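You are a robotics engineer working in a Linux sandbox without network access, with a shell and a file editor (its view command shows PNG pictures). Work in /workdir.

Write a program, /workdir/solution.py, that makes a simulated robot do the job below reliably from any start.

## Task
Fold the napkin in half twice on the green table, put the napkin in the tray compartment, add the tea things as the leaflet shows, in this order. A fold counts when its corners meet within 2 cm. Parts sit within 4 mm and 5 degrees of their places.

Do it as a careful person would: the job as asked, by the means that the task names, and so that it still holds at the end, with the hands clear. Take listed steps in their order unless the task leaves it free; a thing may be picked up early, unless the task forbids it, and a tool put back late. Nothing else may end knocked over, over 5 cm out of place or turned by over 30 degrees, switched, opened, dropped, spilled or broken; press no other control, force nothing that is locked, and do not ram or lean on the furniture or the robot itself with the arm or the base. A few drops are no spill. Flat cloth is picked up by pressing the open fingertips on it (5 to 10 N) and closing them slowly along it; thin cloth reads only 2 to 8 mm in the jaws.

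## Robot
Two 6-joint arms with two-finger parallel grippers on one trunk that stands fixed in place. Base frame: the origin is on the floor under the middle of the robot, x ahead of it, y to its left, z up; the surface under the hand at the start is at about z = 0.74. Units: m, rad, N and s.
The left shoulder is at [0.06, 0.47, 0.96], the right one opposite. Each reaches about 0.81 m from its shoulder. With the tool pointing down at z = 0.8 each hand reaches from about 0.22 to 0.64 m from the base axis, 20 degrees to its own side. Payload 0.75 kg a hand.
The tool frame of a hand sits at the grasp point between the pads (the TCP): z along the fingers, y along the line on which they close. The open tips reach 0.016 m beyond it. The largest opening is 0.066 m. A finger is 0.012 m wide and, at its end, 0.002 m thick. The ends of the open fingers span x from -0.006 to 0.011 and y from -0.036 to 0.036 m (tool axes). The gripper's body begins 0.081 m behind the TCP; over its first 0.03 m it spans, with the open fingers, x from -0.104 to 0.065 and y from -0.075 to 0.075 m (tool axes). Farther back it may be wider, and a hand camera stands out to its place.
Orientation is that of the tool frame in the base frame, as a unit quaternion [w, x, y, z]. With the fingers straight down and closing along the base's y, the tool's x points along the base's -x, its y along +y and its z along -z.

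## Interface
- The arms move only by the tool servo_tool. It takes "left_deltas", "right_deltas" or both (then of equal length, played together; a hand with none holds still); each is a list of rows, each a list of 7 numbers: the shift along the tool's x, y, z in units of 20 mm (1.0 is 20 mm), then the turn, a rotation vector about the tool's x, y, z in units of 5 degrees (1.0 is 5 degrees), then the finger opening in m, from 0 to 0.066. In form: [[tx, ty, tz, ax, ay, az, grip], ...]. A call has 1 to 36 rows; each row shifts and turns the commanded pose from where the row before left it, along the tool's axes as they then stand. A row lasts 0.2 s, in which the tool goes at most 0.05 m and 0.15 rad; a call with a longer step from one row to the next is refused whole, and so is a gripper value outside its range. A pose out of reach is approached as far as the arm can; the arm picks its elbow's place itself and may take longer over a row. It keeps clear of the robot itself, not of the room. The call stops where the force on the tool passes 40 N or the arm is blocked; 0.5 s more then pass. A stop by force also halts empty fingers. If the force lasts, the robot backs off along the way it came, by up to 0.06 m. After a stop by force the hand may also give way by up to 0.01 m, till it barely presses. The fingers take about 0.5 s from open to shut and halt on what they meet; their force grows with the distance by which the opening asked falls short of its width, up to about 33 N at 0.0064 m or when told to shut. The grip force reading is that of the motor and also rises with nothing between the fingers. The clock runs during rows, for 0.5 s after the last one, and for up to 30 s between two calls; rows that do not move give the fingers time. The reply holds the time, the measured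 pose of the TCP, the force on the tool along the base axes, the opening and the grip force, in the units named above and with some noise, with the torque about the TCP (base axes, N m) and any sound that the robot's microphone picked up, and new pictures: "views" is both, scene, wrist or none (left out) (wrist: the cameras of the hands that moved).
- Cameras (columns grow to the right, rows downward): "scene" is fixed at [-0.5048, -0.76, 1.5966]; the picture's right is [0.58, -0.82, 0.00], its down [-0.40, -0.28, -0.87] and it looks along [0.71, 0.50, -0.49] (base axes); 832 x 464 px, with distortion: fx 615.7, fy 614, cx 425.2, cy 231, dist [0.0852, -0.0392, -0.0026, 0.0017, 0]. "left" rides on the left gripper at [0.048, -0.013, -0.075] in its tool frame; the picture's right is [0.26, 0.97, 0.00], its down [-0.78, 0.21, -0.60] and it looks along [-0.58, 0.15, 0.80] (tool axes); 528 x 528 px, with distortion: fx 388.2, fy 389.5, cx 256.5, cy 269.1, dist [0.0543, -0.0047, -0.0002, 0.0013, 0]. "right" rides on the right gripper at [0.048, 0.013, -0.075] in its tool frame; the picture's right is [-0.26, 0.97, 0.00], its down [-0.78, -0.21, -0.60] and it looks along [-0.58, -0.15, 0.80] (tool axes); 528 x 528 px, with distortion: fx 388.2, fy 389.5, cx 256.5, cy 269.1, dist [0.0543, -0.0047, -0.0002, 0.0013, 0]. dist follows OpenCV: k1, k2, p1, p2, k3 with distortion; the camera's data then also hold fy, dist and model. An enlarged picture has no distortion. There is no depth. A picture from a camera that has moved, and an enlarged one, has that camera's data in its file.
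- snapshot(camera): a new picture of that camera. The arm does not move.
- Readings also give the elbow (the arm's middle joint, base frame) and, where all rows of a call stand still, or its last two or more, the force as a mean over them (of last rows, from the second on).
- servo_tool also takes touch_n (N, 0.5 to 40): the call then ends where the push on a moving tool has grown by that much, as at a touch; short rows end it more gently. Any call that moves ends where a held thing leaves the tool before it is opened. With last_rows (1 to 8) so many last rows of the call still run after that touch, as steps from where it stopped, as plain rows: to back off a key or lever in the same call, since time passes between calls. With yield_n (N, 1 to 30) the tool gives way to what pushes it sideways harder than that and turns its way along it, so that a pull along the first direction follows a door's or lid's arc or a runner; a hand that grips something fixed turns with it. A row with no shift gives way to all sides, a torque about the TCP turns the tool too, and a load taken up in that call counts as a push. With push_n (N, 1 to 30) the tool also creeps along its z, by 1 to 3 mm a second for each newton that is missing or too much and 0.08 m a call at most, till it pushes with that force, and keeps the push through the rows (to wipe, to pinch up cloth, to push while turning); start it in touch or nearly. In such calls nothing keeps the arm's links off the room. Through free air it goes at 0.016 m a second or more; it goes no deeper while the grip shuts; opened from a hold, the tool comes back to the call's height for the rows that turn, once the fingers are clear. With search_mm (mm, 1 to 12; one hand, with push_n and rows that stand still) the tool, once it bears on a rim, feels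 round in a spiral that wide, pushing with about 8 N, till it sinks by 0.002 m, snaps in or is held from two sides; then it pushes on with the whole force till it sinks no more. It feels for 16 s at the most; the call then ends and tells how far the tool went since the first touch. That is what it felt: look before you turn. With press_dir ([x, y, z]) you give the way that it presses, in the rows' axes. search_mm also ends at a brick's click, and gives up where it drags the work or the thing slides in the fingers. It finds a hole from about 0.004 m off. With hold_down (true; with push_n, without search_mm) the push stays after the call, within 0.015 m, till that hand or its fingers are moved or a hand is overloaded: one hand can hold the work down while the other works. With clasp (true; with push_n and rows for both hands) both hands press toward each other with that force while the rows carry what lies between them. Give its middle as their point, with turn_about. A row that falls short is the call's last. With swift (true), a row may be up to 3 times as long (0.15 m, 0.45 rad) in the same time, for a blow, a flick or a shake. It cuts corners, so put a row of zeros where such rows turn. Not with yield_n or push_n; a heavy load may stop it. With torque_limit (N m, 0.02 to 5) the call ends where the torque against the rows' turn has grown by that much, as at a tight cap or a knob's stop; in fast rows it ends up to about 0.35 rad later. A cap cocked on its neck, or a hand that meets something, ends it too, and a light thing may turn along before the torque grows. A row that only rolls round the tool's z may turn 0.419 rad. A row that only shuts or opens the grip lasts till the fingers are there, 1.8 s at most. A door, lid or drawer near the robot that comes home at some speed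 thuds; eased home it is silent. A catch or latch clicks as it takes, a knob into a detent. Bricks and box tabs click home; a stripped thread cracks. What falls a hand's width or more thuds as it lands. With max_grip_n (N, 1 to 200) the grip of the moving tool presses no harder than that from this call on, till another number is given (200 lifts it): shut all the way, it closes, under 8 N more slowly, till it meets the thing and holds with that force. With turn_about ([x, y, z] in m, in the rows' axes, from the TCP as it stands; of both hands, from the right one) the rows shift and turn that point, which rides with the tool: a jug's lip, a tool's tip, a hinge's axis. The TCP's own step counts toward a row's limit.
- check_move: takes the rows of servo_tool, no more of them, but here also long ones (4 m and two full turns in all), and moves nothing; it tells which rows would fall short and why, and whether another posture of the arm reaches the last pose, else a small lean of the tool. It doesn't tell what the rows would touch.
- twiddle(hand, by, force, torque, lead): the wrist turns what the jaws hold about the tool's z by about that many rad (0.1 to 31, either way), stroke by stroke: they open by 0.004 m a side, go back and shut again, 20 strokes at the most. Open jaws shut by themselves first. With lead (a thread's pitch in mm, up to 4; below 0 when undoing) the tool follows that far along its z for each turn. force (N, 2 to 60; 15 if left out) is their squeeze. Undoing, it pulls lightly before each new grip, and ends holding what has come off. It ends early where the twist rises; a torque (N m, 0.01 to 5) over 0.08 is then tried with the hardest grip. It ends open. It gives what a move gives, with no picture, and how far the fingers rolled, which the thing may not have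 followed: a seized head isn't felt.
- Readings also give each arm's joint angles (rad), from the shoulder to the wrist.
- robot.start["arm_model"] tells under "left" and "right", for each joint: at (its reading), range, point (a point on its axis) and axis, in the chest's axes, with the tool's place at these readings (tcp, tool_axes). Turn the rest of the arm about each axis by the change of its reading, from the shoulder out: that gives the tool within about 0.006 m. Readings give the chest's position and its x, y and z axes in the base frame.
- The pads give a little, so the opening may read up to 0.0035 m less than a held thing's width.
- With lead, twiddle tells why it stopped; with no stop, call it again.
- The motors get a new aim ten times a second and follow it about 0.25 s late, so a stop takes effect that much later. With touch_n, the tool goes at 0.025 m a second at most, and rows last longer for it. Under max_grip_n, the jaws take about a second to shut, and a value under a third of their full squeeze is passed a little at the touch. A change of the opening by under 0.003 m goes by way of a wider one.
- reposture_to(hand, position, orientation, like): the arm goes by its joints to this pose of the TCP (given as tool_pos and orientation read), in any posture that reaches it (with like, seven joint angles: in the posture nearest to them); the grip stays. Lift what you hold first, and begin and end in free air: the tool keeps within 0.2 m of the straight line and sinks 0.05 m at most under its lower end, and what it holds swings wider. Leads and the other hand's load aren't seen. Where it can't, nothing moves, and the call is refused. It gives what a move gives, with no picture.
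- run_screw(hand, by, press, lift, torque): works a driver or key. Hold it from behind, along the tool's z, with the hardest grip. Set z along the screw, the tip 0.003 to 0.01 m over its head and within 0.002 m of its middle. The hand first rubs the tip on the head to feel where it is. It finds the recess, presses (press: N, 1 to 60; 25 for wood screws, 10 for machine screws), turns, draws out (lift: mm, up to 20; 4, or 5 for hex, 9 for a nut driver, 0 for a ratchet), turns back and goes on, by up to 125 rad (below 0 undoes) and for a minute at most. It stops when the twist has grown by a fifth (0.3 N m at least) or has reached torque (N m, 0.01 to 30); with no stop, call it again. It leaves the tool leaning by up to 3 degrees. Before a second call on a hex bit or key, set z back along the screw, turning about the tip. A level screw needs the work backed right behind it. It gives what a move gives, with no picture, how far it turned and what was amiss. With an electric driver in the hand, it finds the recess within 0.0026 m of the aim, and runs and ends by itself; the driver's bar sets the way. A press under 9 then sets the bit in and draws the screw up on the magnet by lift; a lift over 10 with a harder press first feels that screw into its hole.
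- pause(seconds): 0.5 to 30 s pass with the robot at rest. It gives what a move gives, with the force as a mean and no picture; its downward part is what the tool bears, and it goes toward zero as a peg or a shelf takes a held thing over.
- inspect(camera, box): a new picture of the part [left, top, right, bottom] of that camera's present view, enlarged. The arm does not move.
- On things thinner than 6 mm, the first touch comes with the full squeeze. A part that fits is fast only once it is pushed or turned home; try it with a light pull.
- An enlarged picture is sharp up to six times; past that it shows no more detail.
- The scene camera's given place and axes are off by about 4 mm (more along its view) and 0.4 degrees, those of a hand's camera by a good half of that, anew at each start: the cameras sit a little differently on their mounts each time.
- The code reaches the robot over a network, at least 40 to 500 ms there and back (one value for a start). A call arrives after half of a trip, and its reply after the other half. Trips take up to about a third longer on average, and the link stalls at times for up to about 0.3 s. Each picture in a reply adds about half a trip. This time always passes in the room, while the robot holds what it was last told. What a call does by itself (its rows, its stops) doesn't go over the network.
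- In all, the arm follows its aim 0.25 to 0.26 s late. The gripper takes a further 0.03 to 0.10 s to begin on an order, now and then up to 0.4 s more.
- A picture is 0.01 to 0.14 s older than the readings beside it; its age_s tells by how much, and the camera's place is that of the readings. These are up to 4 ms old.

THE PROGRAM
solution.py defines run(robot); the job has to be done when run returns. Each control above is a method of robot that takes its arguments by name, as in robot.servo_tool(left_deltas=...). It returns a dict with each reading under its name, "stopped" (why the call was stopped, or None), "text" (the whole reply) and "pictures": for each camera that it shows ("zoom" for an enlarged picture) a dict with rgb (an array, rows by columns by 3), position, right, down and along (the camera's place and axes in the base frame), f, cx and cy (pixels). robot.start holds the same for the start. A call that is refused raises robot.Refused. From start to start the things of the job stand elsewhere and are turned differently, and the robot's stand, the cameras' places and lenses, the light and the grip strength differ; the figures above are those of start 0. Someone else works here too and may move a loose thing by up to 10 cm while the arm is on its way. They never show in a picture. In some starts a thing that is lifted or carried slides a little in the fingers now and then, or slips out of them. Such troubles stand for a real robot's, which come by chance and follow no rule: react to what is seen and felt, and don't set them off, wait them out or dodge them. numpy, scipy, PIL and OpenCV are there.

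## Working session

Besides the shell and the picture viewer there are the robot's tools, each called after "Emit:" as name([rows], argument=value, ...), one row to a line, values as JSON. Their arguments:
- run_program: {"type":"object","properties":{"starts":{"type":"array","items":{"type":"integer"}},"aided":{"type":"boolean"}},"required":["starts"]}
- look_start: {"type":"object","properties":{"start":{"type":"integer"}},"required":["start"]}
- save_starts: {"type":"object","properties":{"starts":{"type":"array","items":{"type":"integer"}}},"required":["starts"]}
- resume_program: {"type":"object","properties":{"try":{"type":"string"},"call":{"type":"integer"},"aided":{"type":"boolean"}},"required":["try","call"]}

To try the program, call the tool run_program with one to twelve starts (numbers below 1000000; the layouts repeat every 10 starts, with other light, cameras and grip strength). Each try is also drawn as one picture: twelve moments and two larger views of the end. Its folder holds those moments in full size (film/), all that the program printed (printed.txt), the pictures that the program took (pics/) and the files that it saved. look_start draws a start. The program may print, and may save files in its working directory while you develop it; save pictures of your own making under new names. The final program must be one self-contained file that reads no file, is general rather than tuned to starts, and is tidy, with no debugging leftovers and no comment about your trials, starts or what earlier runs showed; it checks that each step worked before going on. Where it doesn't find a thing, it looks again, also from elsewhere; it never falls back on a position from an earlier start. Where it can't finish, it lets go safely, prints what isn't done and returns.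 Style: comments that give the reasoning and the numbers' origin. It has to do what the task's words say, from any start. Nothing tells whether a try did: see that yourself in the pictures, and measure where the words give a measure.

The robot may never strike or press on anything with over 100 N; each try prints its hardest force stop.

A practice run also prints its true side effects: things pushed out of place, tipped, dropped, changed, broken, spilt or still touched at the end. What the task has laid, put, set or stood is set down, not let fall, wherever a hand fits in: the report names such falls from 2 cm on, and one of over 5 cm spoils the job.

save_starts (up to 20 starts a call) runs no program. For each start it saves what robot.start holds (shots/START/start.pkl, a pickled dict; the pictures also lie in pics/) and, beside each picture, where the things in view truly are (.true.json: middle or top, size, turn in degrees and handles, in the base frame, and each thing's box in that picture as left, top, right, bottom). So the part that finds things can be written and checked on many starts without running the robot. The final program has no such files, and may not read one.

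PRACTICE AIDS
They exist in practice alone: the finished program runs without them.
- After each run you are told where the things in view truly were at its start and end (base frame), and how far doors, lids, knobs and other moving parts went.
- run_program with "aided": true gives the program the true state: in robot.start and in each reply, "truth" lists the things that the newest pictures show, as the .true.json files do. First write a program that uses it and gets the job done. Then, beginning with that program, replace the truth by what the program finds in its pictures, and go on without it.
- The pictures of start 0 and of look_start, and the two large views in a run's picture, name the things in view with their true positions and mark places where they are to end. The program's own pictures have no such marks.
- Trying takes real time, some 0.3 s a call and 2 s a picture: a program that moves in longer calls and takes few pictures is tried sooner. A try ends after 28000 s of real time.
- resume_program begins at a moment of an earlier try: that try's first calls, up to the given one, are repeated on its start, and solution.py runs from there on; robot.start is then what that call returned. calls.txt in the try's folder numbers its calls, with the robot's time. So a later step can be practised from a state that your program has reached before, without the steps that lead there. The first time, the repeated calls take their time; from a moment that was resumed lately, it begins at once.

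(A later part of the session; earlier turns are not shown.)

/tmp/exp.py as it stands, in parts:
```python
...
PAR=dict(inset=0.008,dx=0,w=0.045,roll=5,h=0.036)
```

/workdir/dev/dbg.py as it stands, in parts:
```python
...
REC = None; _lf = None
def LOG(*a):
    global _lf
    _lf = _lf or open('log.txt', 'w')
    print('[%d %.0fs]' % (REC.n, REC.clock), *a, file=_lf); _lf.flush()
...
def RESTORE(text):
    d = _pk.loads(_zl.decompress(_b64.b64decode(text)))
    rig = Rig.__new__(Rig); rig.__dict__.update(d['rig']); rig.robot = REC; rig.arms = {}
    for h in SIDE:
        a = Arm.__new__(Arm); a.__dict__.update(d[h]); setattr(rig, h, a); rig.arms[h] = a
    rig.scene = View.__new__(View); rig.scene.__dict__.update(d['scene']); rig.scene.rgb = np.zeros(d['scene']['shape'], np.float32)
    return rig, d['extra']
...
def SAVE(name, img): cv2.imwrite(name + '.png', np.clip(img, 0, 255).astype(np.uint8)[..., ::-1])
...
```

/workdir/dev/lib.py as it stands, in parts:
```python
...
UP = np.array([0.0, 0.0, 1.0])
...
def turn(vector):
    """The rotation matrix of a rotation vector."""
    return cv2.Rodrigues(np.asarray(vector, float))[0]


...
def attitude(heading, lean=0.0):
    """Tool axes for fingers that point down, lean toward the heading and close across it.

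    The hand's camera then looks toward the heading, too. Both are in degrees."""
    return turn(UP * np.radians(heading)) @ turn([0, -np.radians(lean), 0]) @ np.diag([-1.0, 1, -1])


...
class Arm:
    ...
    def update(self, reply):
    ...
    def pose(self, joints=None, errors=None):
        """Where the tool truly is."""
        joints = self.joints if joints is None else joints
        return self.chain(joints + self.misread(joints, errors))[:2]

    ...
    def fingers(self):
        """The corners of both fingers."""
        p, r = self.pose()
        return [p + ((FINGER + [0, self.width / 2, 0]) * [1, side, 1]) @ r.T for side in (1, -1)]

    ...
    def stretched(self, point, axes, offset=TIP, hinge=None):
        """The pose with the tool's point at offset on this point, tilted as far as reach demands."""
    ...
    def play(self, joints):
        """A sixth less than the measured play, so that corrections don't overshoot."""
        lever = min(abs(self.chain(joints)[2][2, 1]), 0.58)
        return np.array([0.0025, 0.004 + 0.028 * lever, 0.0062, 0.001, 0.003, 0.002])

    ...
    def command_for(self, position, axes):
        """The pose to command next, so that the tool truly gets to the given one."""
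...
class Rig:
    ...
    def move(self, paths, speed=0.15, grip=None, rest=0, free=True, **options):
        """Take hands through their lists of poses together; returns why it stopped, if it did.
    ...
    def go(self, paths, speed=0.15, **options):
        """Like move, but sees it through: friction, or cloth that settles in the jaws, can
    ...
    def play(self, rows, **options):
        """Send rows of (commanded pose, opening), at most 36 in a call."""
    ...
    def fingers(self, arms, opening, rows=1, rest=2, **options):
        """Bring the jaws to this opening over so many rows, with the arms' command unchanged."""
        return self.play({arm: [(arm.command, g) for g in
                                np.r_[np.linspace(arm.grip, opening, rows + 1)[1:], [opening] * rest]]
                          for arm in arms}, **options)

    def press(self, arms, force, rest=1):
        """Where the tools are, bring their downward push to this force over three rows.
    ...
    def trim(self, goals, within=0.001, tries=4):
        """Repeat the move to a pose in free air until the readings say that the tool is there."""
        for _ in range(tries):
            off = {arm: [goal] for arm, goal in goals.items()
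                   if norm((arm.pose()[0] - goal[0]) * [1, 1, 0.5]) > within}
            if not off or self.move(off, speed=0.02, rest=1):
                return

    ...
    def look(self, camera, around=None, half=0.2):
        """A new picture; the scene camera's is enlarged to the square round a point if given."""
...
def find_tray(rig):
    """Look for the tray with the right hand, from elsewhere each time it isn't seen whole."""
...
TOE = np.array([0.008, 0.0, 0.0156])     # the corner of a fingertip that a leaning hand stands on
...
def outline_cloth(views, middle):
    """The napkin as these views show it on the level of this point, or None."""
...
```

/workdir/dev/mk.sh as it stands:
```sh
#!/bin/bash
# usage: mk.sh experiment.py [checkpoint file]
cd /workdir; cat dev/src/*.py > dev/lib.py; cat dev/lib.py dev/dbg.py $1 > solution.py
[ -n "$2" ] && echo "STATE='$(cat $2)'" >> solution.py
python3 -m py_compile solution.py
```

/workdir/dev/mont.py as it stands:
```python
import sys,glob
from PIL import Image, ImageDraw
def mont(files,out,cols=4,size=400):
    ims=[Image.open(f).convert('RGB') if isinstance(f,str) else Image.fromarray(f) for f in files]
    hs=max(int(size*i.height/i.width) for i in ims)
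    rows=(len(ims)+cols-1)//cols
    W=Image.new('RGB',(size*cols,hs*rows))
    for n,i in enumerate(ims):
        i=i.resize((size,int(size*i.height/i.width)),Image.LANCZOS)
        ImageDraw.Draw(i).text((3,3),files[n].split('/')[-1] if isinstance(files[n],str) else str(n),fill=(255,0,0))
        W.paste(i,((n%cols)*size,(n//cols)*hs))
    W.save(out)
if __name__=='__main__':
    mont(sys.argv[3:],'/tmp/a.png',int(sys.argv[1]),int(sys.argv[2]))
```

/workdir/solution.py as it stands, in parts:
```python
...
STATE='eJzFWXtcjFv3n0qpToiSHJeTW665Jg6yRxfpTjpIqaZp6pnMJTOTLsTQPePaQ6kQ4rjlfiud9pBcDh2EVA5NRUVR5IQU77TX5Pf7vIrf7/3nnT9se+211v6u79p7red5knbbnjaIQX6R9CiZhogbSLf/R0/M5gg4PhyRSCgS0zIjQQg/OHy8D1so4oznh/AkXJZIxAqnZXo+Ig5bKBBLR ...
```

```bash
cd /workdir/dev; cat src/c_calib.py src/d_see.py src/e_tray.py
```

```text
# ---------------------------------------------------------------- calibration
#
# The hands are read up to 6 degrees off, which is centimetres on the table. The fruit slices
# printed on the flat napkin are seen from several postures, and the arms' errors, the cameras'
# errors, the table's height and the slices' places are fitted together.

# Outline of a finger as its hand's camera sees it, measured from pictures: three lines in tool
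# axes, y counted from the jaw's face. They are the outer edge, the tip and the inner edge.
FINGER_EDGES = 1e-3 * np.array([[[12.1, 11.5, -4.5], [8.05, 2.9, 15.5]],
                                [[8.05, 0.0, 15.5], [-1.6, 0.0, 15.6]],
                                [[-1.6, 0.0, 15.6], [-10.6, 2.5, -9.4]]])

# Postures for the left hand (mirrored for the right): the TCP's x and y from the napkin's
# middle, its height, then heading, lean and roll. Every joint has to vary to be told apart.
CALIBRATION_POSES = [(-0.17, 0.13, 0.25, -45, 0, 0), (-0.06, 0.14, 0.20, -50, -18, 0),
                     (0.04, 0.19, 0.17, -115, 0, 0), (-0.06, 0.15, 0.14, -60, 24, 0),
                     (-0.18, 0.13, 0.14, -10, 0, -15), (-0.20, 0.25, 0.16, -62, 5, 12)]


def find_slices(view, middle, half):
    """Round coloured spots on a bright ground: rows of x, y, z, radius and two hue numbers."""
    grid = Grid(middle, half, 0.001)
    image, seen = view.from_above(grid)
    image = cv2.GaussianBlur(image, (0, 0), 0.8)
    # Closing with a square wider than any slice (5 cm) leaves the cloth's own colour.
    ground = cv2.morphologyEx(image, cv2.MORPH_CLOSE, np.ones((61, 61), np.uint8))
    tint = image / np.maximum(ground, 1)
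    spots = ((tint.min(2) < 0.74) | ~seen).astype(np.uint8)
    spots = cv2.morphologyEx(spots, cv2.MORPH_CLOSE, grid.disc(0.005))  # across the white spokes
    found = []
    for contour in cv2.findContours(spots, cv2.RETR_LIST, cv2.CHAIN_APPROX_NONE)[0]:
        hull = cv2.convexHull(contour)
        m = cv2.moments(hull)
        radius = np.sqrt(m["m00"] / np.pi)
        if not 12 < radius < 32 or radius < 0.88 * cv2.minEnclosingCircle(hull)[1]:
            continue
        cell = np.array([m["m10"], m["m01"]]) / m["m00"]
        ring = np.array([along(a)[:2] for a in range(0, 360, 6)])
        rings = (cell + ring * np.array([0.5 * radius, 0.7 * radius, radius + 4])[:, None, None])
        colours = cv2.remap(image, rings.astype(np.float32), None, cv2.INTER_LINEAR)
        white = np.median(colours[2], 0)
        colour = colours[:2].mean((0, 1)) / np.maximum(white, 1)
        whole = np.percentile(colours[2].min(1), 3) > 0.7 * white.min()
        if whole and white.min() > 0.65 * white.max() and colour.max() > 0.7 and np.ptp(colour) > 0.15:
            found.append(np.r_[grid.point(cell), radius * grid.step, np.diff(colour), white])
    return np.reshape(found, (-1, 9))


def finger_shift(arm, view):
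    """How far the camera is off its mount, from the outline of the wide open fingers."""
    shares = np.linspace(0.15, 0.85, 8)[:, None]
    points, tangents = [], []
    for side in (1, -1):
        for a, b in (FINGER_EDGES + [0, OPEN / 2, 0]) * [1, side, 1]:
            points += list(a + shares * (b - a))
            tangents += [side * (b - a)] * len(shares)
    points, tangents = np.array(points), np.array(tangents)
    grey = np.sqrt(cv2.GaussianBlur(view.rgb.max(2), (0, 0), 0.8))
    place, axes = arm.mount(view, 0 * arm.errors)
    shift = np.zeros(3)
    for reach in (30, 12, 4):    # pixels; a millimetre is four of them
        pixels, normals = view.normals(points, tangents, (place + shift, axes))
        line = pixels[:, None] + normals[:, None] * np.arange(-reach, reach, 0.5)[:, None]
        rise = np.gradient(view.sample(line, grey if reach > 4 else grey ** 2), axis=1)
        edges = line[np.arange(len(line)), rise.argmax(1)]
        shift = best_fit(lambda s: ((view.project(points, (place + s, axes)) - edges) * normals).sum(1),
                         shift, 0.5)
    return shift


def match_slices(views, middle, within):
    """Give the slices of all views common numbers; returns their places and the sightings."""
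    known, sightings = [], []
    for view in views:
        numbers, slices = [], find_slices(view, middle, 0.3)
        for spot in slices:
            # Slices of one colour and size lie 15 cm apart, well beyond any error of the arms.
            like = [k for k, other in enumerate(known) if norm(other[:2] - spot[:2]) < within
                    and abs(other[3] - spot[3]) < 0.004 and norm(other[4:6] - spot[4:6]) < 0.17]
            if not like:
                like = [len(known)]
                known.append(spot)
            numbers.append(min(like, key=lambda k: norm(known[k][:2] - spot[:2])))
        sightings.append((view, np.array(numbers, int), slices))
    counts = np.bincount(np.concatenate([s[1] for s in sightings]), minlength=len(known))
    often = counts >= 3
    renumber = np.cumsum(often) - 1
    return (np.reshape(known, (-1, 9))[often, :2],
            [(view, renumber[n[often[n]]], view.project(s[often[n], :3]), s[often[n], 6:])
             for view, n, s in sightings if often[n].sum() >= 3])


def fit_errors(rig, views, middle, within, shifts):
    """Fit all errors to the views. Returns the slices' middle and the worst view's misfit (px)."""
    places, sightings = match_slices(views, at_height(middle, rig.table), within)
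    if any(sum(s[0].camera == name for s in sightings) < 4 for name in rig.arms):
        return middle, np.inf
    n = len(Arm.SPREAD)
    spread = np.r_[Arm.SPREAD, Arm.SPREAD, [0.005] * 3, [0.007] * 3, 0.02]
    prior = np.r_[np.zeros(2 * n + 6), 0.74]
    for k, name in enumerate(rig.arms):
        prior[k * n + 10:k * n + 13], spread[k * n + 10:k * n + 13] = shifts[name], 0.0005

    def misfits(x):
        points = np.c_[x[len(prior):].reshape(-1, 2), np.full(len(places), x[len(prior) - 1])]
        errors = {"left": x[:n], "right": x[n:2 * n], "scene": x[2 * n:2 * n + 6]}
        for view, numbers, pixels, _ in sightings:
            e = errors[view.camera]
            if view.camera == "scene":
                pose = view.read[0] + e[:3], turn(e[3:]) @ view.read[1]
            else:
                pose = rig.arms[view.camera].camera_pose(view, e)
            yield (view.project(points[numbers], pose) - pixels).ravel()

    x = np.r_[rig.left.errors, rig.right.errors, rig.scene_errors, rig.table, places.ravel()]
    x = best_fit(lambda x: np.concatenate(list(misfits(x))), x, 2.0, 5,
                 np.r_[prior, places.ravel()], np.r_[spread, np.ones(places.size)])
    rig.left.errors, rig.right.errors, rig.scene_errors = x[:n], x[n:2 * n], x[2 * n:2 * n + 6]
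    rig.table = x[len(prior) - 1]
    for view in views + [rig.scene]:
        rig.locate(view)
    rig.whites = {name: np.concatenate([s[3] for s in sightings if s[0].camera == name] + [np.zeros((0, 3))])
                  for name in ("left", "right", "scene")}
    worst = max(np.median(np.abs(m)) for m in misfits(x))
    return at_height(x[len(prior):].reshape(-1, 2).mean(0), rig.table), worst


def find_print(rig):
    """The rough middle of the flat napkin, from whichever camera shows enough of its print."""
    for heading in (-50, -20, -80):
        rig.move({arm: [(np.array([0.29, 0.2 * SIDE[name], rig.table + 0.29]),
                         attitude(heading * SIDE[name]))] for name, arm in rig.arms.items()},
                 speed=0.2, grip=OPEN, rest=1)
        for camera in ("right", "left", "scene"):
            slices = find_slices(rig.look(camera), [0.55, 0, rig.table], 0.5)
            if len(slices) >= 8:
                near = np.linalg.norm(slices[:, :3] - np.median(slices[:, :3], 0), axis=1) < 0.25
                return (slices[near, :3].min(0) + slices[near, :3].max(0)) / 2
    raise Trouble("no flat napkin was found")


def calibrate(rig):
    """Calibrate arms and cameras on the flat napkin; returns its middle."""
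    for _ in range(3):
        middle, views = find_print(rig), []
        for x, y, z, heading, lean, roll in CALIBRATION_POSES:
            goals = {}
            for name, arm in rig.arms.items():
                side = SIDE[name]
                axes = attitude(side * heading, lean) @ turn([np.radians(side * roll), 0, 0])
                position = middle + [x, side * y, z]
                for _ in range(20):
                    if arm.reaches(position, axes):
                        goals[arm] = [(position, axes)]
                        break
                    position = position - 0.015 * along(arm.outward(position))
            rig.move(goals, speed=0.2, rest=2)
            views += [rig.look(arm.name) for arm in goals]
        rig.park()
        views.append(rig.look("scene", middle))
        shifts = {name: np.median([finger_shift(arm, v) for v in views if v.camera == name], 0)
                  for name, arm in rig.arms.items()}
        # The second round finds the slices anew, in pictures that are now laid out truly.
        for within in (0.065, 0.012):
            middle, worst = fit_errors(rig, views, middle, within, shifts)
        # A view that fits worse than this means that the napkin was moved meanwhile.
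        if worst < 3.0:
            for name, whites in rig.whites.items():
                if len(whites):
                    rig.white[name] = np.median(whites / whites.mean(1)[:, None], 0).astype(np.float32)
            return middle
        for arm in rig.arms.values():
            arm.errors = 0 * arm.errors
        rig.scene_errors, rig.table = np.zeros(6), 0.74
    raise Trouble("the cameras could not be calibrated on the napkin")




# ---------------------------------------------------------------- seeing round things
#
# A colour is told by its hue, (log red/green, log blue/green) after white balance on the
# napkin, which shade and exposure hardly change. The hues were measured in pictures.

HUES = {"grey": (0.0, 0.0), "table": (-0.19, -0.09), "pink": (0.20, 0.06), "gold": (0.13, -0.49),
        "yellow": (0.10, -0.74), "lime": (-0.32, -0.56), "green": (-0.62, -0.24), "wood": (0.27, -0.42)}

# Weights on log red, green and blue whose sum falls on the way out across an outline.
PINK, YELLOW, GREEN = (1, -2, 1), (0.5, 0.3, -0.8), (-0.8, 0.8, 0)
GOLD, STEEL, DARK, WHITE = (1, 0, -1), (1.4, -2.6, 1.2), (-0.3, -0.3, -0.3), (-2, 2.6, -0.3)


def coloured(view, names):
    """1 for the pixels whose nearest hue is one of those named, else 0."""
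    if view.hues is None:
        hue = view.logs[..., ::2] - view.logs[..., 1:2]
        view.hues = np.argmin([((hue - np.float32(h)) ** 2).sum(2) for h in HUES.values()], 0)
    return np.float32([name in names.split() for name in HUES])[view.hues]


def ring(count):
    angles = 2 * np.pi * (np.arange(count) + 0.5) / count
    return np.c_[np.cos(angles), np.sin(angles), np.zeros(count)]


class Shape:
    """A round thing, in mm from the middle of its foot.

    drums: (radius, bottom, top, tone) of the cylinders that make it up; those with a tone show
    an outline. circles: (radius, height, tone) of lines seen from above. patches: (inner and
    outer radius, height, hues) of level rings by which it is recognised."""

    def __init__(self, drums, circles, patches=()):
        self.drums = [(r / 1e3, a / 1e3, b / 1e3, tone) for r, a, b, tone in drums]
        self.circles = [(r / 1e3, z / 1e3, tone) for r, z, tone in circles]
        self.patches = [(a / 1e3, b / 1e3, z / 1e3, hues) for a, b, z, hues in patches]
        self.radius = max(x[0] for x in self.drums + self.circles)
        self.height = max([0] + [drum[2] for drum in self.drums])

    def hides(self, points, eye, margin):
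        """Which points the shape, grown by the margin, hides from the eye; all in its own frame."""
        way = points[:, None] + unit(eye - points)[:, None] * np.geomspace(5e-4, 0.2, 70)[:, None]
        off_axis, z = np.hypot(way[..., 0], way[..., 1]), way[..., 2]
        hidden = np.zeros(len(points), bool)
        for radius, bottom, top, _ in self.drums:
            hidden |= ((off_axis < radius + margin) & (z > bottom - margin) & (z < top + margin)).any(1)
        return hidden

    def outline(self, eye):
        """Points of the lines seen from the eye, a way out across the line at each, and its tone."""
        lines, around = [], ring(48)
        for radius, z, tone in self.circles:
            lines.append((radius * around + z * UP, around, tone))
        for radius, bottom, top, tone in self.drums:
            if tone is None:
                continue
            facing = around @ eye > radius  # where the wall shows, the outline is its lower edge
            lines.append((radius * around + np.where(facing, bottom, top)[:, None] * UP, around, tone))
            if facing.any():
                heights = np.arange(bottom + 0.003, top - 0.002, 0.004)[:, None]
                for side in (1, -1):
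                    out = along(bearing(eye) + side * np.degrees(np.arccos(radius / norm(eye[:2]))))
                    lines.append((radius * out + heights * UP, out + 0 * heights, tone))
        points, outs, tones = (np.concatenate([line[k] + 0 * line[0] for line in lines]) for k in range(3))
        shown = ~self.hides(points, eye, -0.0004)
        return points[shown], outs[shown], tones[shown]


def leaning(x):
    """The pose that five numbers stand for: a position, and a small tilt about x and y."""
    return x[:3], turn([x[3], x[4], 0])


def find_edges(view, pixels, normals, tones, reach):
    """Along each normal, the place within reach (px) where the tone falls most, and by how much."""
    steps = np.arange(-reach - 2, reach + 2.1, 0.5)
    line = pixels[:, None] + normals[:, None] * steps[:, None]
    tone = (view.sample(line, view.logs) * tones[:, None]).sum(2)
    clear = view.sample(line, view.clear) > 0.99
    fall = (tone[:, :-6] - tone[:, 6:] + tone[:, 2:-4] - tone[:, 4:-2]) * clear[:, :-6] * clear[:, 6:]
    # Of two falls that are both plain, the one nearer to the expected place is the likelier.
    best = 1 + (np.tanh(fall / 0.6) * (1 - 0.3 * (steps[3:-3] / reach) ** 2))[:, 1:-1].argmax(1)
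    rows = np.arange(len(line))
    for _ in range(3):
        best = np.clip(best + fall[rows[:, None], best[:, None] + [-1, 0, 1]].argmax(1) - 1, 1, fall.shape[1] - 2)
    a, b, c = (fall[rows, best + k] for k in (-1, 0, 1))
    offset = steps[3 + best] + 0.5 * np.clip((c - a) / np.maximum(4 * b - 2 * a - 2 * c, 1e-6), -1, 1)
    return pixels + normals * offset[:, None], b, clear[:, len(steps) // 2 + np.arange(-4, 5)].all(1)


def fit_shape(view, shape, pose, spread, others=(), reach=0.008):
    """Fit the outline to the picture, from a rough pose whose five numbers may vary by spread.

    others are (shape, pose) of things that may hide it. Returns the pose, the share of the
    outline that could show, and the share of that which does."""
    x = np.zeros(5)

    def posed(x):
        return pose[0] + x[:3], leaning(x)[1] @ pose[1]

    scale = view.focal[0] / norm(pose[0] + pose[1][:, 2] * shape.height - view.place)  # px per m
    for width in np.maximum(np.round(scale * reach * np.array([1, 0.5, 0.25, 0.12])), 3):
        foot, axes = posed(x)
        points, outs, tones = shape.outline((view.place - foot) @ axes)
        placed = foot + points @ axes.T
        pixels = view.project(placed)
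        # A line runs round the axis or, where that is seen end on, along it.
        runs = np.cross(UP, outs) @ axes.T
        sight = unit(placed - view.place)
        edgewise = np.abs((sight * (outs @ axes.T)).sum(1)) < 1e-3
        normals = view.normals(placed, np.where(edgewise[:, None], axes[:, 2], runs))[1]
        normals *= np.sign(((view.project(placed + 1e-3 * outs @ axes.T) - pixels) * normals).sum(1))[:, None]
        edges, falls, shown = find_edges(view, pixels, normals, tones, width)
        for other, (p, r) in others:
            shown &= ~other.hides((placed - p) @ r, (view.place - p) @ r, 0.002)
        good = shown & (falls > 0.09)
        if good.sum() < 10:
            return pose, shown.mean(), 0.0

        def misfit(x):
            foot, axes = posed(x)
            return ((view.project(foot + points[good] @ axes.T) - edges[good]) * normals[good]).sum(1)

        # Neighbouring points err alike, so each counts as if it were 3 pixels uncertain.
        x = best_fit(lambda x: misfit(x) / 3, x, 0.2, 3, np.zeros(5), spread)
    fitting = np.abs(misfit(x)) < max(1.2, 0.0005 * scale)
    view.dbg = (edges[good], fitting, points[good], outs[good], normals[good], tones[good])
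    return posed(x), shown.mean(), fitting.sum() / shown.sum()


def negative(tone):
    return tuple(-np.array(tone))


SHAPES = {
    "beaker": Shape([(30, 1, 90, PINK)], [(26.5, 90, negative(PINK))]),
    "strainer": Shape([(29, 50, 66, STEEL), (22, 1, 50, STEEL)], [(24.5, 66, DARK)]),
    "panda lid": Shape([(30, 5, 7, PINK), (12, 16, 39, None)], []),
    "caddy": Shape([(25.5, 48, 63, GOLD), (25, 0, 48, GREEN)], []),
    "sugar pot": Shape([(24, 1, 52, YELLOW)], [(20.5, 52, negative(YELLOW))]),
    "sugar lid": Shape([(24, 5, 7, YELLOW), (9, 22, 27, GREEN), (5, 7, 22, None)], []),
}


# ---------------------------------------------------------------- the tray

TRAY_SIZE = np.array([0.34, 0.25])
TRAY_RIM, TRAY_FLOOR = 0.024, 0.006      # heights above the table
# Places from the tray's middle, x toward the recesses, measured in pictures from above.
COMPARTMENT = (-0.048, 0.0)
RECESSES = {"left": (0.118, 0.085), "middle": (0.118, 0.0), "right": (0.118, -0.08)}


class Tray:
    def __init__(self, middle, heading):
        self.middle, self.heading = middle, heading

    def point(self, place, height=0.0):
        return self.middle + place[0] * along(self.heading) + place[1] * along(self.heading + 90) + height * UP

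    def distance(self, points):
        """How far points lie outside the tray, seen from above; below 0 inside."""
        beyond = np.abs((points - self.middle) @ np.array([along(self.heading), along(self.heading + 90)]).T)
        return (beyond - TRAY_SIZE / 2).max(-1)


def largest_patch(mask):
    """The outline of the largest connected patch, as cells; None if there is none to speak of."""
    contours = cv2.findContours(mask.astype(np.uint8), cv2.RETR_EXTERNAL, cv2.CHAIN_APPROX_NONE)[0]
    return max((c[:, 0] for c in contours if cv2.contourArea(c) > 500), key=cv2.contourArea, default=None)


def find_tray(rig):
    """Look for the tray with the right hand, from elsewhere each time it isn't seen whole."""
    arm = rig.right
    sweep = [at_height(arm.shoulder + 0.43 * along(angle), rig.table) for angle in (20, 0, 45, -20)]
    around = sweep.pop(0)
    for heading in (10, -15, 35, 10, -15, 35):
        rig.go({arm: [arm.stretched(around - 0.12 * along(heading) + 0.265 * UP, attitude(heading, -10))]},
               speed=0.2, grip=OPEN, rest=2)
        view = rig.look(arm.name)
        grid = Grid(around + TRAY_RIM * UP, 0.4, 0.002)
        pixels = view.project(grid.points())
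        patch = largest_patch(view.sample(pixels, coloured(view, "wood")) > 0.5)
        if patch is None:
            around = sweep.pop(0) if sweep else around
            continue
        cell, size, angle = cv2.minAreaRect(patch)
        around = at_height(grid.point(cell), rig.table)
        if np.abs(np.sort(size)[::-1] * grid.step - TRAY_SIZE).max() < 0.02:
            # The recesses lie in shade, which tells the tray's two ends apart.
            def shade(tray):
                rims = np.array([tray.point(place, TRAY_RIM) for place in RECESSES.values()])[:, None]
                inner, outer = (view.sample(view.project(rims + r * ring(24)), view.logs) for r in (0.021, 0.038))
                return np.median(outer - inner)
            heading = angle + 90 * (size[0] < size[1])
            return max((Tray(around, wrap(heading + back)) for back in (0, 180)), key=shade)
    raise Trouble("the tray was not found")
```

```bash
cd /workdir/dev; for f in dbg.py hooks.py var.sh e18b.py e20b.py logs.sh corners.py off.py; do echo "#### $f"; cat $f; done; ls /workdir/runs | tail -12
```

```text
#### dbg.py

# ======== development harness (not part of the final program)
import pickle as _pk, base64 as _b64, zlib as _zl, time as _tm, traceback as _tb, sys as _sys
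np.set_printoptions(precision=4, suppress=True, linewidth=200)
class Rec:
    def __init__(s, robot):
        s._r = robot; s.start = robot.start; s.Refused = robot.Refused; s.n = 0; s.truth = {}; s.clock = 0
        s._f = open('calls.pkl', 'wb'); s._dump(('start', {}, dict(robot.start))); s._see(robot.start)
    def _dump(s, x):
        n, kw, r = x; r = dict(r)
        r['pictures'] = {k: {**p, 'rgb': cv2.imencode('.png', p['rgb'])[1]} for k, p in (r.get('pictures') or {}).items()}
        _pk.dump((n, kw, r), s._f); s._f.flush()
    def _see(s, r):
        for t in r.get('truth') or []: s.truth[t['name']] = t
        s.clock = r.get('clock', s.clock)
    def __getattr__(s, name):
        def f(**kw):
            r = getattr(s._r, name)(**kw); s.n += 1; s._dump((name, kw, r)); s._see(r); s.last = r
            if r.get('stopped'): LOG('STOPPED', r['stopped'])
            for l in r['text'].split('\n'):
                if 'sound' in l or 'heard' in l: LOG('SOUND', l)
            return r
        return f
REC = None; _lf = None
def LOG(*a):
    global _lf
    _lf = _lf or open('log.txt', 'w')
    print('[%d %.0fs]' % (REC.n, REC.clock), *a, file=_lf); _lf.flush()
def NOTE(*a):
    a=[round(float(x),4) if isinstance(x,(float,np.floating)) else x for x in a]
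    (LOG if REC else print)(*a)
def _plain(o, skip): return {k: v for k, v in o.__dict__.items() if k not in skip}
def CKPT(name, rig, **extra):
    d = dict(rig=_plain(rig, ('robot', 'left', 'right', 'arms', 'scene', 'go')), left=rig.left.__dict__, right=rig.right.__dict__, extra=extra,
             scene={**_plain(rig.scene, ('rgb', 'clear', 'logs', 'hues')), 'shape': rig.scene.rgb.shape}, n=REC.n)
    open('ckpt_%s.txt' % name, 'w').write(_b64.b64encode(_zl.compress(_pk.dumps(d))).decode()); LOG('CKPT', name)
def RESTORE(text):
    d = _pk.loads(_zl.decompress(_b64.b64decode(text)))
    rig = Rig.__new__(Rig); rig.__dict__.update(d['rig']); rig.robot = REC; rig.arms = {}
    for h in SIDE:
        a = Arm.__new__(Arm); a.__dict__.update(d[h]); setattr(rig, h, a); rig.arms[h] = a
    rig.scene = View.__new__(View); rig.scene.__dict__.update(d['scene']); rig.scene.rgb = np.zeros(d['scene']['shape'], np.float32)
    return rig, d['extra']
_look = Rig.look
def _look2(self, *a, **k):
    v = _look(self, *a, **k); v.n = REC.n
    d = _plain(v, ('rgb', 'clear', 'logs', 'hues')); d.update(white=self.white.get(v.camera), table=self.table, truth=dict(REC.truth), caller=[f.name for f in _tb.extract_stack()[-5:-1]],
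        arms={h: dict(x.__dict__) for h, x in self.arms.items()})
    with open('views.pkl', 'ab') as f: _pk.dump(d, f)
    return v
Rig.look = _look2
_settle = Arm.settle
def _settle2(a):
    miss = a.chain(a.joints)[0] - a.chain(a.goal)[0] if hasattr(a, 'goal') else np.zeros(3)
    _settle(a)
    if REC:
        with open('settle.pkl', 'ab') as f: _pk.dump((REC.n, a.name, a.joints, a.aim, a.ahead, a.bias, a.chain(a.joints)[2][2], miss), f)
Arm.settle = _settle2
def SAVE(name, img): cv2.imwrite(name + '.png', np.clip(img, 0, 255).astype(np.uint8)[..., ::-1])
def run(robot):
    global REC
    REC = Rec(robot); t0 = _tm.time()
    try: main(REC)
    except Exception: LOG(_tb.format_exc()); print(_tb.format_exc()[-150:])
    LOG('real time', _tm.time() - t0, 'cpu', _tm.process_time())
#### hooks.py
def CORN(tag=''):
    t=REC.truth.get('napkin')
    if t:
        C=np.array(t['own_corners']); LOG(tag,'TRUE',C.mean(0),'top',t['top_z'],'d01,02,03,12,13,23',(1000*np.linalg.norm(C[:,None]-C,axis=2)[np.triu_indices(4,1)]).round(),((C-C.mean(0))[:,:2]*1e3).round().astype(int).tolist())
def TOPS(views,c,tag,half=0.2):
    g=Grid(c,half,half/300); L=[v.from_above(g) for v in views]; im=L[-1][0].copy(); im[~L[-1][1]]=L[0][0][~L[-1][1]]
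    SAVE('s%03d_%s'%(REC.n,tag),np.rot90(im,1)[:,::-1])
_fc=find_cloth
def find_cloth(rig,around):
    c=_fc(rig,around); CORN(); 
    if c.folds()!=0: TOPS(c.views,c.middle,'cloth',0.12 if c.folds()==2 else 0.2)
    CKPT('n%d'%REC.n,rig,middle=c.middle); return c
_ft=find_tray
def find_tray(rig,*a):
    t=_ft(rig,*a); CORN('tray'); TOPS([rig.look('right')],t.middle,'tray'); CKPT('n%d'%REC.n,rig); return t
def WATCH(rig,tag,c,hands=('left',),scene=True):
    if scene: SAVE('s%03d_%s'%(REC.n,tag),rig.look('scene',np.array(c)+UP*0.04,0.17).rgb)
    for h in hands: SAVE('s%03d_%s'%(REC.n,tag+h[0]),rig.look(h).rgb)
    C=np.array(REC.truth['napkin']['own_corners']); T=np.array([a.pose()[0]+a.pose()[1]@TOE for a in (rig.left,rig.right)])
    LOG(tag,'tips',((T-[0,0,.74])*1e3).round().astype(int).tolist(),'C',((C-[0,0,.74])*1e3).round().astype(int).tolist())
#### var.sh
#!/bin/bash
# var.sh body.py "PAR dict" ckpt
cd /workdir; (cat dev/hooks.py $1; echo "PAR=$2") > /tmp/exp.py; dev/mk.sh /tmp/exp.py $3
#### e18b.py
def main(robot):
    rig=Rig(robot); m=calibrate(rig)
    c=fold_napkin(rig,m); rig.park(rig.left); stow_napkin(rig,c)
#### e20b.py
def main(robot):
    rig,ex=RESTORE(STATE); arm=rig.right
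    cloth=outline_cloth([rig.look(n) for n in rig.arms],ex['middle']); rig.park(rig.left); LOG(cloth.middle,cloth.heading,cloth.depth,cloth.width)
    ridge=cloth.middle-(cloth.width/2-PAR['inset'])*cloth.left+PAR['dx']*cloth.ahead
    def held(point,roll): return arm.stretched(point,turn(cloth.ahead*np.radians(roll))@attitude(cloth.heading),TOE,cloth.ahead)
    rig.go({arm:[held(ridge+0.06*UP,0),held(ridge+0.02*UP,0)]},grip=PAR['w'],rest=1)
    pinch(rig,{arm:(ridge+0.002*UP,attitude(cloth.heading))},1); way=-cloth.left; r=PAR['roll']; h=PAR['h']
    for d,z in ((0.04,0.012),(0.08,h),(0.12,h),(0.16,h),(0.2,h-0.005),(0.25,0.02),(0.295,0.012)):
        rig.go({arm:[held(ridge+d*way+z*UP,r)]},speed=0.07); SAVE('s%03d_w'%REC.n,rig.look('scene',ridge+(d-0.06)*way,0.11).rgb)
    end=ridge+d*way; rig.fingers([arm],0.016,rows=2)
    rig.go({arm:[held(end+0.0005*r*way+0.05*UP,r),held(end+0.12*UP,0)]},speed=0.1); find_tray(rig)
#### logs.sh
#!/bin/bash
# logs.sh [grep pattern] : logs of the latest run_program call; montage of its s*.png
rm -f /tmp/a.png; cd /workdir; n=$(ls -d runs/* | tail -1 | cut -d_ -f1)
for d in ${n}_*; do echo "== $d"; grep -E "${1:-.}" $d/log.txt | grep -v '^  \|^Trace\|CKPT' | cut -c1-190 | sed 's/\b0\.\([0-9]\)/.\1/g; s/, /,/g; s/  */ /g'; done
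python3 dev/mont.py ${2:-6} ${3:-300} $(ls ${n}_*/s[0-9]*${4}*.png) 2>/dev/null; true
#### corners.py
exec(open('/workdir/dev/off.py').read())
# corners.py run-prefix [from fraction]: corner offsets whenever the napkin changed
for d in sorted(glob.glob('/workdir/runs/%s*'%sys.argv[1])):
  print(d[14:]); last=None
  for n,c in enumerate(stream(d+'/calls.pkl')):
    t=[t for t in c[2].get('truth') or [] if t['name']=='napkin']
    if not t: continue
    C=(np.array(t[0]['own_corners'])-[0,0,.74])*1e3
    if last is not None and abs(C-last).max()>2.5 and n>=int(sys.argv[2]):
        f=lambda v:','.join('%d'%round(x) for x in v); D=np.linalg.norm(C[:,None]-C,axis=2).max()
        print(' ',n,'m',f(C.mean(0)),'| 3-0',f(C[3]-C[0]),'| 2-1',f(C[2]-C[1]),'| L-R',f((C[0]+C[3]-C[1]-C[2])/2),'| max %d'%D if D<100 else '')
    if last is None or abs(C-last).max()>2.5: last=C
#### off.py
"""offline helpers: load a run"""
import pickle, glob, sys, os, json
sys.path.insert(0,'/workdir/dev')
for _f in sorted(glob.glob('/workdir/dev/src/*.py')): exec(compile(open(_f).read(),_f,'exec'))
_lk=Rig.look
exec(open('/workdir/dev/dbg.py').read()); Rig.look=_lk
from mont import mont
def stream(p):
    out=[]
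    with open(p,'rb') as f:
        while True:
            try: out.append(pickle.load(f))
            except Exception: return out
def load_views(run, want=None):
    calls=stream(run+'/calls.pkl'); out=[]
    for d in stream(run+'/views.pkl'):
        if want and not want(d): continue
        v=View.__new__(View); v.__dict__.update(d)
        p=list(calls[d['n']][2]['pictures'].values())[0]
        v.rgb=cv2.imdecode(p['rgb'],1).astype(np.float32)/(1 if d['white'] is None else d['white']); v.clear=np.ones(v.rgb.shape[:2],np.float32)
        v.balance(1.0); rig=rig_of(v)
        for a in rig.arms.values(): a.elbow=np.array(calls[d['n']][2].get(a.name+'_elbow',getattr(a,'elbow',a.shoulder+UP*0.3)))
        rig.mask_robot(v); out.append(v)
    return out
def rig_of(v):
    rig=Rig.__new__(Rig); rig.arms={}; rig.table=v.table
    for h in SIDE:
        a=Arm.__new__(Arm); a.__dict__.update(v.arms[h]); setattr(rig,h,a); rig.arms[h]=a
    return rig
026_start12
026_start13
026_start18
027_start12
027_start18
028_start10
028_start11
028_start12
028_start13
028_start16
028_start18
029_start11
```

```bash
cd /workdir; python3 dev/corners.py 028 58; python3 dev/corners.py 029 0
```

```text
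028_start10
  59 m 428,156,22 | 3-0 -2,3,3 | 2-1 10,-9,11 | L-R -1,26,10 | max 33
  60 m 427,46,1 | 3-0 -2,-1,1 | 2-1 15,-12,0 | L-R 0,-2,2 | max 19
  61 m 432,46,1 | 3-0 -3,0,1 | 2-1 15,-13,0 | L-R 0,-2,2 | max 19
  80 m 435,20,1 | 3-0 -2,-2,1 | 2-1 15,-14,0 | L-R 0,-2,2 | max 20
  83 m 481,-265,7 | 3-0 0,-5,1 | 2-1 14,-12,0 | L-R 6,-12,2 | max 24
028_start11
  58 m 435,45,1 | 3-0 1,-1,0 | 2-1 0,3,-1 | L-R 4,1,2 | max 5
  76 m 440,21,1 | 3-0 3,-4,1 | 2-1 1,3,-1 | L-R 5,0,1 | max 7
  79 m 486,-264,7 | 3-0 8,-11,1 | 2-1 -4,9,-1 | L-R 11,-8,1 | max 24
028_start12
  58 m 437,50,1 | 3-0 3,-7,1 | 2-1 5,-4,0 | L-R -5,4,2 | max 13
  75 m 436,28,1 | 3-0 3,-9,1 | 2-1 5,-3,-1 | L-R -7,4,1 | max 14
  78 m 477,-260,7 | 3-0 6,-11,1 | 2-1 -1,3,-1 | L-R -4,-2,1 | max 12
028_start13
  59 m 453,159,28 | 3-0 2,4,10 | 2-1 -6,-1,-2 | L-R -2,28,4 | max 32
  60 m 445,48,1 | 3-0 0,-4,1 | 2-1 -3,-3,-1 | L-R -2,0,1 | max 4
  78 m 445,24,1 | 3-0 0,-5,1 | 2-1 -4,-2,-1 | L-R -2,0,1 | max 5
  81 m 492,-264,7 | 3-0 1,-9,1 | 2-1 -7,5,-1 | L-R 1,-5,1 | max 13
  82 m 492,-263,7 | 3-0 1,-7,1 | 2-1 -8,5,-1 | L-R 0,-3,1 | max 10
028_start16
  77 m 440,26,1 | 3-0 -3,-4,1 | 2-1 -5,-1,-1 | L-R -4,8,1 | max 11
  80 m 484,-264,7 | 3-0 -3,-6,1 | 2-1 -7,2,-1 | L-R -3,5,1 | max 10
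028_start18
  59 m 451,158,19 | 3-0 3,33,11 | 2-1 -9,-3,-8 | L-R 1,19,7 | max 40
  60 m 448,53,1 | 3-0 4,-6,3 | 2-1 -8,3,0 | L-R -1,4,2 | max 11
  62 m 449,52,1 | 3-0 3,-8,3 | 2-1 -8,3,0 | L-R 0,2,2 | max 10
029_start11
  8 m 435,19,1 | 3-0 4,-8,1 | 2-1 2,3,-1 | L-R 4,0,1 | max 9
  10 m 446,-25,1 | 3-0 3,-10,1 | 2-1 -1,9,-1 | L-R 6,-6,1 | max 18
  12 m 449,-76,1 | 3-0 2,-11,1 | 2-1 -1,11,-1 | L-R 6,-8,1 | max 20
  14 m 446,-112,1 | 3-0 2,-12,0 | 2-1 -3,12,-1 | L-R 8,-8,1 | max 22
  16 m 453,-156,9 | 3-0 3,-11,8 | 2-1 -2,10,-8 | L-R 8,-6,9 | max 25
  18 m 458,-198,25 | 3-0 2,-11,-6 | 2-1 -2,12,5 | L-R 8,-8,-4 | max 24
  20 m 449,-237,7 | 3-0 5,-13,1 | 2-1 -4,13,-1 | L-R 10,-9,1 | max 26
  22 m 444,-277,7 | 3-0 6,-13,1 | 2-1 -6,14,0 | L-R 13,-10,2 | max 29
  24 m 455,-281,7 | 3-0 5,-13,0 | 2-1 -7,14,-1 | L-R 15,-10,1 | max 31
```

```bash
cd /workdir; cat > dev/e21b.py <<'EOF'
def main(robot):
    P=dict(a=.025,b=.008,k=1.0,dx=-.01,f=8,r0=0,roll=35,h=.025,full=0); P.update(PAR)
    rig,ex=RESTORE(STATE); arm=rig.right
    cloth=outline_cloth([rig.look(n) for n in rig.arms],ex['middle']); LOG(P,cloth.middle,cloth.heading,cloth.depth,cloth.width)
    edge=cloth.middle-(cloth.width/2)*cloth.left+P['dx']*cloth.ahead; w=P['a']+P['b']
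    ridge=edge+(P['a']-w/2)*cloth.left; meet=edge+(P['k']*w-P['b'])*cloth.left-(P['k']-.5)*0.006*cloth.left
    def held(point,roll): return arm.stretched(point,turn(cloth.ahead*np.radians(roll))@attitude(cloth.heading),TOE,cloth.ahead)
    r0=P['r0']
    rig.go({arm:[held(ridge+0.06*UP,r0),held(ridge+0.015*UP,r0)]},grip=w,rest=1)
    rig.trim({arm:held(ridge+0.011*UP,r0)},0.001,2)
    rig.move({arm:[held(ridge+0.002*UP,r0)]},speed=0.03,free=False)
    rig.press([arm],P['f']); SAVE('s%03d_a'%REC.n,rig.look('right').rgb); y0=arm.pose()[0]
    n=max(2,int(w/0.0075)); rows=[]
    for i in range(1,n+1): rows.append((arm.command_for(*held(ridge+(meet-ridge)*min(1,(i+1)/n)+0.002*UP,r0)),w*(1-i/n)))
    rig.play({arm:rows+rows[-1:]}); LOG('moved',arm.pose()[0]-y0,arm.width); SAVE('s%03d_b'%REC.n,rig.look('right').rgb)
    rig.press([arm],0,rest=2); ridge=meet; way=-cloth.left; r=P['roll']
    rig.go({arm:[held(ridge+0.02*way+P['h']*UP,r),held(ridge+0.09*way+0.04*UP,r)]},speed=0.07); SAVE('s%03d_w'%REC.n,rig.look('scene',ridge+0.03*way,0.11).rgb); LOG('w',arm.width)
    if P['full']:
        end=ridge+0.3*way+0.006*UP
        rig.go({arm:[held(end-0.02*way+0.033*UP,r),held(end+0.008*UP,r)]},speed=0.07,rest=1); rig.fingers([arm],0.016,rows=2)
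        rig.go({arm:[held(end+0.03*way+0.04*UP,r),held(end+0.03*way+0.12*UP,0)]},speed=0.1); find_tray(rig)
EOF
dev/var.sh dev/e21b.py "dict()" runs/028_start11/ckpt_n65.txt
```

```text
(no output)
```

Emit:
resume_program(try="028_start11", call=65, aided=true)

```text
start 11: the program ran to its end; ended at 148 s after 13 calls; force stops 0; side effects: tea napkin is still touched; picture: runs/030_start11/film.png
truly, at the start (base frame, m): napkin middle [0.474, 0.04, 0.74], its own corners [[0.306, 0.191, 0.74], [0.323, -0.128, 0.74], [0.642, -0.112, 0.74], [0.625, 0.208, 0.74]], 100% lying open; green table top [0.614, 0.0, 0.74], turned -90.0 degrees; tray compartment top [0.418, -0.315, 0.746], turned -90.0 degrees; pink tea beaker middle [0.69, 0.318, 0.785], turned -56.0 degrees; steel tea strainer middle [0.537, 0.449, 0.773], turned -92.0 degrees; panda lid middle [0.315, 0.407, 0.759], turned -72.0 degrees; green tea caddy middle [0.692, 0.175, 0.771], turned -94.0 degrees; yellow sugar pot middle [0.556, 0.322, 0.766], turned -77.0 degrees; yellow sugar lid middle [0.475, 0.317, 0.755], turned -106.0 degrees; pink sticker tin middle [0.384, 1.035, 0.748], turned -6.0 degrees; bamboo tea tray middle [0.466, -0.315, 0.752], turned -90.0 degrees; yellow crayon pack middle [0.524, 1.03, 0.748], turned 5.0 degrees
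truly, at the end (base frame, m): napkin middle [0.368, -0.123, 0.757], its own corners [[0.442, -0.053, 0.741], [0.435, -0.053, 0.741], [0.432, -0.043, 0.74], [0.443, -0.054, 0.742]], 20% lying open; green table top [0.614, 0.0, 0.74], turned -90.0 degrees; tray compartment top [0.418, -0.315, 0.746], turned -90.0 degrees; pink tea beaker middle [0.69, 0.318, 0.785], turned -56.0 degrees; steel tea strainer middle [0.537, 0.449, 0.773], turned -92.0 degrees; panda lid middle [0.315, 0.407, 0.759], turned -72.0 degrees; green tea caddy middle [0.692, 0.175, 0.771], turned -94.0 degrees; yellow sugar pot middle [0.556, 0.322, 0.766], turned -77.0 degrees; yellow sugar lid middle [0.475, 0.317, 0.755], turned -106.0 degrees; bamboo tea tray middle [0.466, -0.315, 0.752], turned -90.0 degrees
```

```bash
cd /workdir; dev/logs.sh . 3 500; python3 dev/corners.py 030 0
```

```text
== runs/030_start11
[2 132s] {'a': .025,'b': .008,'k': 1.0,'dx': -.01,'f': 8,'r0': 0,'roll': 35,'h': .025,'full': 0} [ .3713 -.0269 .7399] 1.6365771293640137 .15356590417400112 .14574052629611
[9 143s] moved [ .0007 .0102 -0. ] .0018
[13 148s] w .0018
[13 148s] real time 97.90717625617981 cpu .934418085
030_start11
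  9 m 438,40,1 | 3-0 2,-2,1 | 2-1 0,4,-1 | L-R 5,1,1 | max 6
  11 m 438,44,1 | 3-0 2,-1,1 | 2-1 0,3,-1 | L-R 5,2,1 | max 6
  12 m 438,-50,1 | 3-0 1,-2,0 | 2-1 -2,10,-1 | L-R 8,-5,1 | max 14
```

View /tmp/a.png

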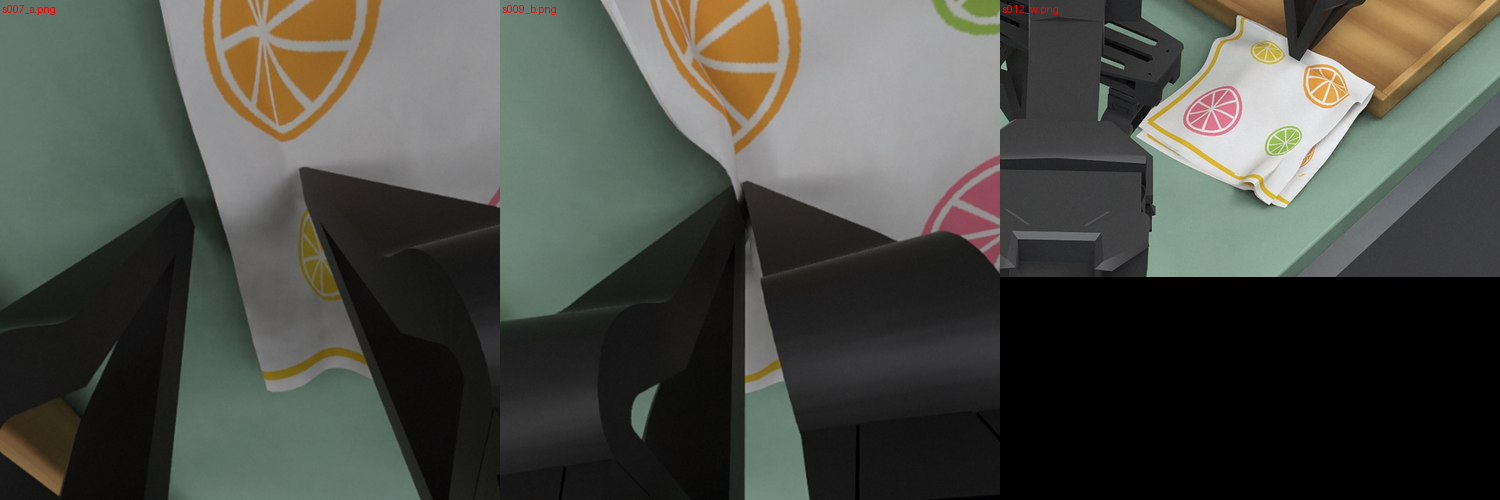

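```bash
cd /workdir; dev/var.sh dev/e21b.py "dict(full=1,roll=10)" runs/028_start11/ckpt_n65.txt
```

```text
(no output)
```

Emit:
resume_program(try="028_start11", call=65, aided=true)

```text
start 11: the program ran to its end; ended at 158 s after 18 calls; force stops 0; side effects: none; picture: runs/031_start11/film.png
truly, at the start (base frame, m): napkin middle [0.474, 0.04, 0.74], its own corners [[0.306, 0.191, 0.74], [0.323, -0.128, 0.74], [0.642, -0.112, 0.74], [0.625, 0.208, 0.74]], 100% lying open; green table top [0.614, 0.0, 0.74], turned -90.0 degrees; tray compartment top [0.418, -0.315, 0.746], turned -90.0 degrees; pink tea beaker middle [0.69, 0.318, 0.785], turned -56.0 degrees; steel tea strainer middle [0.537, 0.449, 0.773], turned -92.0 degrees; panda lid middle [0.315, 0.407, 0.759], turned -72.0 degrees; green tea caddy middle [0.692, 0.175, 0.771], turned -94.0 degrees; yellow sugar pot middle [0.556, 0.322, 0.766], turned -77.0 degrees; yellow sugar lid middle [0.475, 0.317, 0.755], turned -106.0 degrees; pink sticker tin middle [0.384, 1.035, 0.748], turned -6.0 degrees; bamboo tea tray middle [0.466, -0.315, 0.752], turned -90.0 degrees; yellow crayon pack middle [0.524, 1.03, 0.748], turned 5.0 degrees
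truly, at the end (base frame, m): napkin middle [0.375, -0.33, 0.75], its own corners [[0.452, -0.257, 0.747], [0.442, -0.258, 0.747], [0.439, -0.246, 0.746], [0.452, -0.257, 0.748]], 21% lying open; green table top [0.614, 0.0, 0.74], turned -90.0 degrees; tray compartment top [0.418, -0.315, 0.746], turned -90.0 degrees; pink tea beaker middle [0.69, 0.318, 0.785], turned -56.0 degrees; steel tea strainer middle [0.537, 0.449, 0.773], turned -92.0 degrees; panda lid middle [0.315, 0.407, 0.759], turned -72.0 degrees; green tea caddy middle [0.692, 0.175, 0.771], turned -94.0 degrees; yellow sugar pot middle [0.556, 0.322, 0.766], turned -77.0 degrees; yellow sugar lid middle [0.475, 0.317, 0.755], turned -106.0 degrees; bamboo tea tray middle [0.466, -0.315, 0.752], turned -90.0 degrees
```

```bash
cd /workdir; dev/var.sh dev/e21b.py "dict(full=1,roll=25,a=.035,b=.006,k=1.15)" runs/028_start11/ckpt_n65.txt
```

```text
(no output)
```

Emit:
resume_program(try="028_start11", call=65, aided=true)

```text
start 11: the program ran to its end; ended at 159 s after 19 calls; force stops 0; side effects: none; picture: runs/032_start11/film.png
truly, at the start (base frame, m): napkin middle [0.474, 0.04, 0.74], its own corners [[0.306, 0.191, 0.74], [0.323, -0.128, 0.74], [0.642, -0.112, 0.74], [0.625, 0.208, 0.74]], 100% lying open; green table top [0.614, 0.0, 0.74], turned -90.0 degrees; tray compartment top [0.418, -0.315, 0.746], turned -90.0 degrees; pink tea beaker middle [0.69, 0.318, 0.785], turned -56.0 degrees; steel tea strainer middle [0.537, 0.449, 0.773], turned -92.0 degrees; panda lid middle [0.315, 0.407, 0.759], turned -72.0 degrees; green tea caddy middle [0.692, 0.175, 0.771], turned -94.0 degrees; yellow sugar pot middle [0.556, 0.322, 0.766], turned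 -77.0 degrees; yellow sugar lid middle [0.475, 0.317, 0.755], turned -106.0 degrees; pink sticker tin middle [0.384, 1.035, 0.748], turned -6.0 degrees; bamboo tea tray middle [0.466, -0.315, 0.752], turned -90.0 degrees; yellow crayon pack middle [0.524, 1.03, 0.748], turned 5.0 degrees
truly, at the end (base frame, m): napkin middle [0.375, -0.324, 0.75], its own corners [[0.455, -0.258, 0.747], [0.448, -0.258, 0.747], [0.445, -0.248, 0.746], [0.456, -0.259, 0.748]], 20% lying open; green table top [0.614, 0.0, 0.74], turned -90.0 degrees; tray compartment top [0.418, -0.315, 0.746], turned -90.0 degrees; pink tea beaker middle [0.69, 0.318, 0.785], turned -56.0 degrees; steel tea strainer middle [0.537, 0.449, 0.773], turned -92.0 degrees; panda lid middle [0.315, 0.407, 0.759], turned -72.0 degrees; green tea caddy middle [0.692, 0.175, 0.771], turned -94.0 degrees; yellow sugar pot middle [0.556, 0.322, 0.766], turned -77.0 degrees; yellow sugar lid middle [0.475, 0.317, 0.755], turned -106.0 degrees; bamboo tea tray middle [0.466, -0.315, 0.752], turned -90.0 degrees
```

```bash
cd /workdir; grep -h -E "moved| w " runs/03[12]*/log.txt; python3 dev/corners.py 031 0;python3 dev/corners.py 032 0; python3 dev/mont.py 4 400 runs/03[12]*/s0*.png
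```

```text
[8 142s] moved [ 0.0004  0.0093 -0.    ] 0.0018
[12 146s] w 0.0018
[9 143s] moved [0.0011 0.0188 0.    ] 0.0021
[13 148s] w 0.0021
031_start11
  8 m 438,39,1 | 3-0 2,-1,1 | 2-1 0,3,-1 | L-R 5,1,1 | max 6
  10 m 436,42,1 | 3-0 2,0,1 | 2-1 1,3,-1 | L-R 4,2,1 | max 6
  11 m 432,-49,1 | 3-0 1,-1,0 | 2-1 1,10,-1 | L-R 8,-4,1 | max 12
  13 m 446,-255,7 | 3-0 0,0,1 | 2-1 -3,13,-1 | L-R 12,-4,1 | max 17
032_start11
  9 m 436,40,1 | 3-0 2,0,1 | 2-1 1,2,-1 | L-R 4,3,1 | max 6
  11 m 435,44,1 | 3-0 1,0,1 | 2-1 1,3,-1 | L-R 3,4,1 | max 6
  12 m 440,-50,1 | 3-0 1,0,1 | 2-1 -2,11,-1 | L-R 6,-4,1 | max 12
  14 m 450,-255,7 | 3-0 1,-1,1 | 2-1 -3,11,-1 | L-R 9,-7,1 | max 17
```

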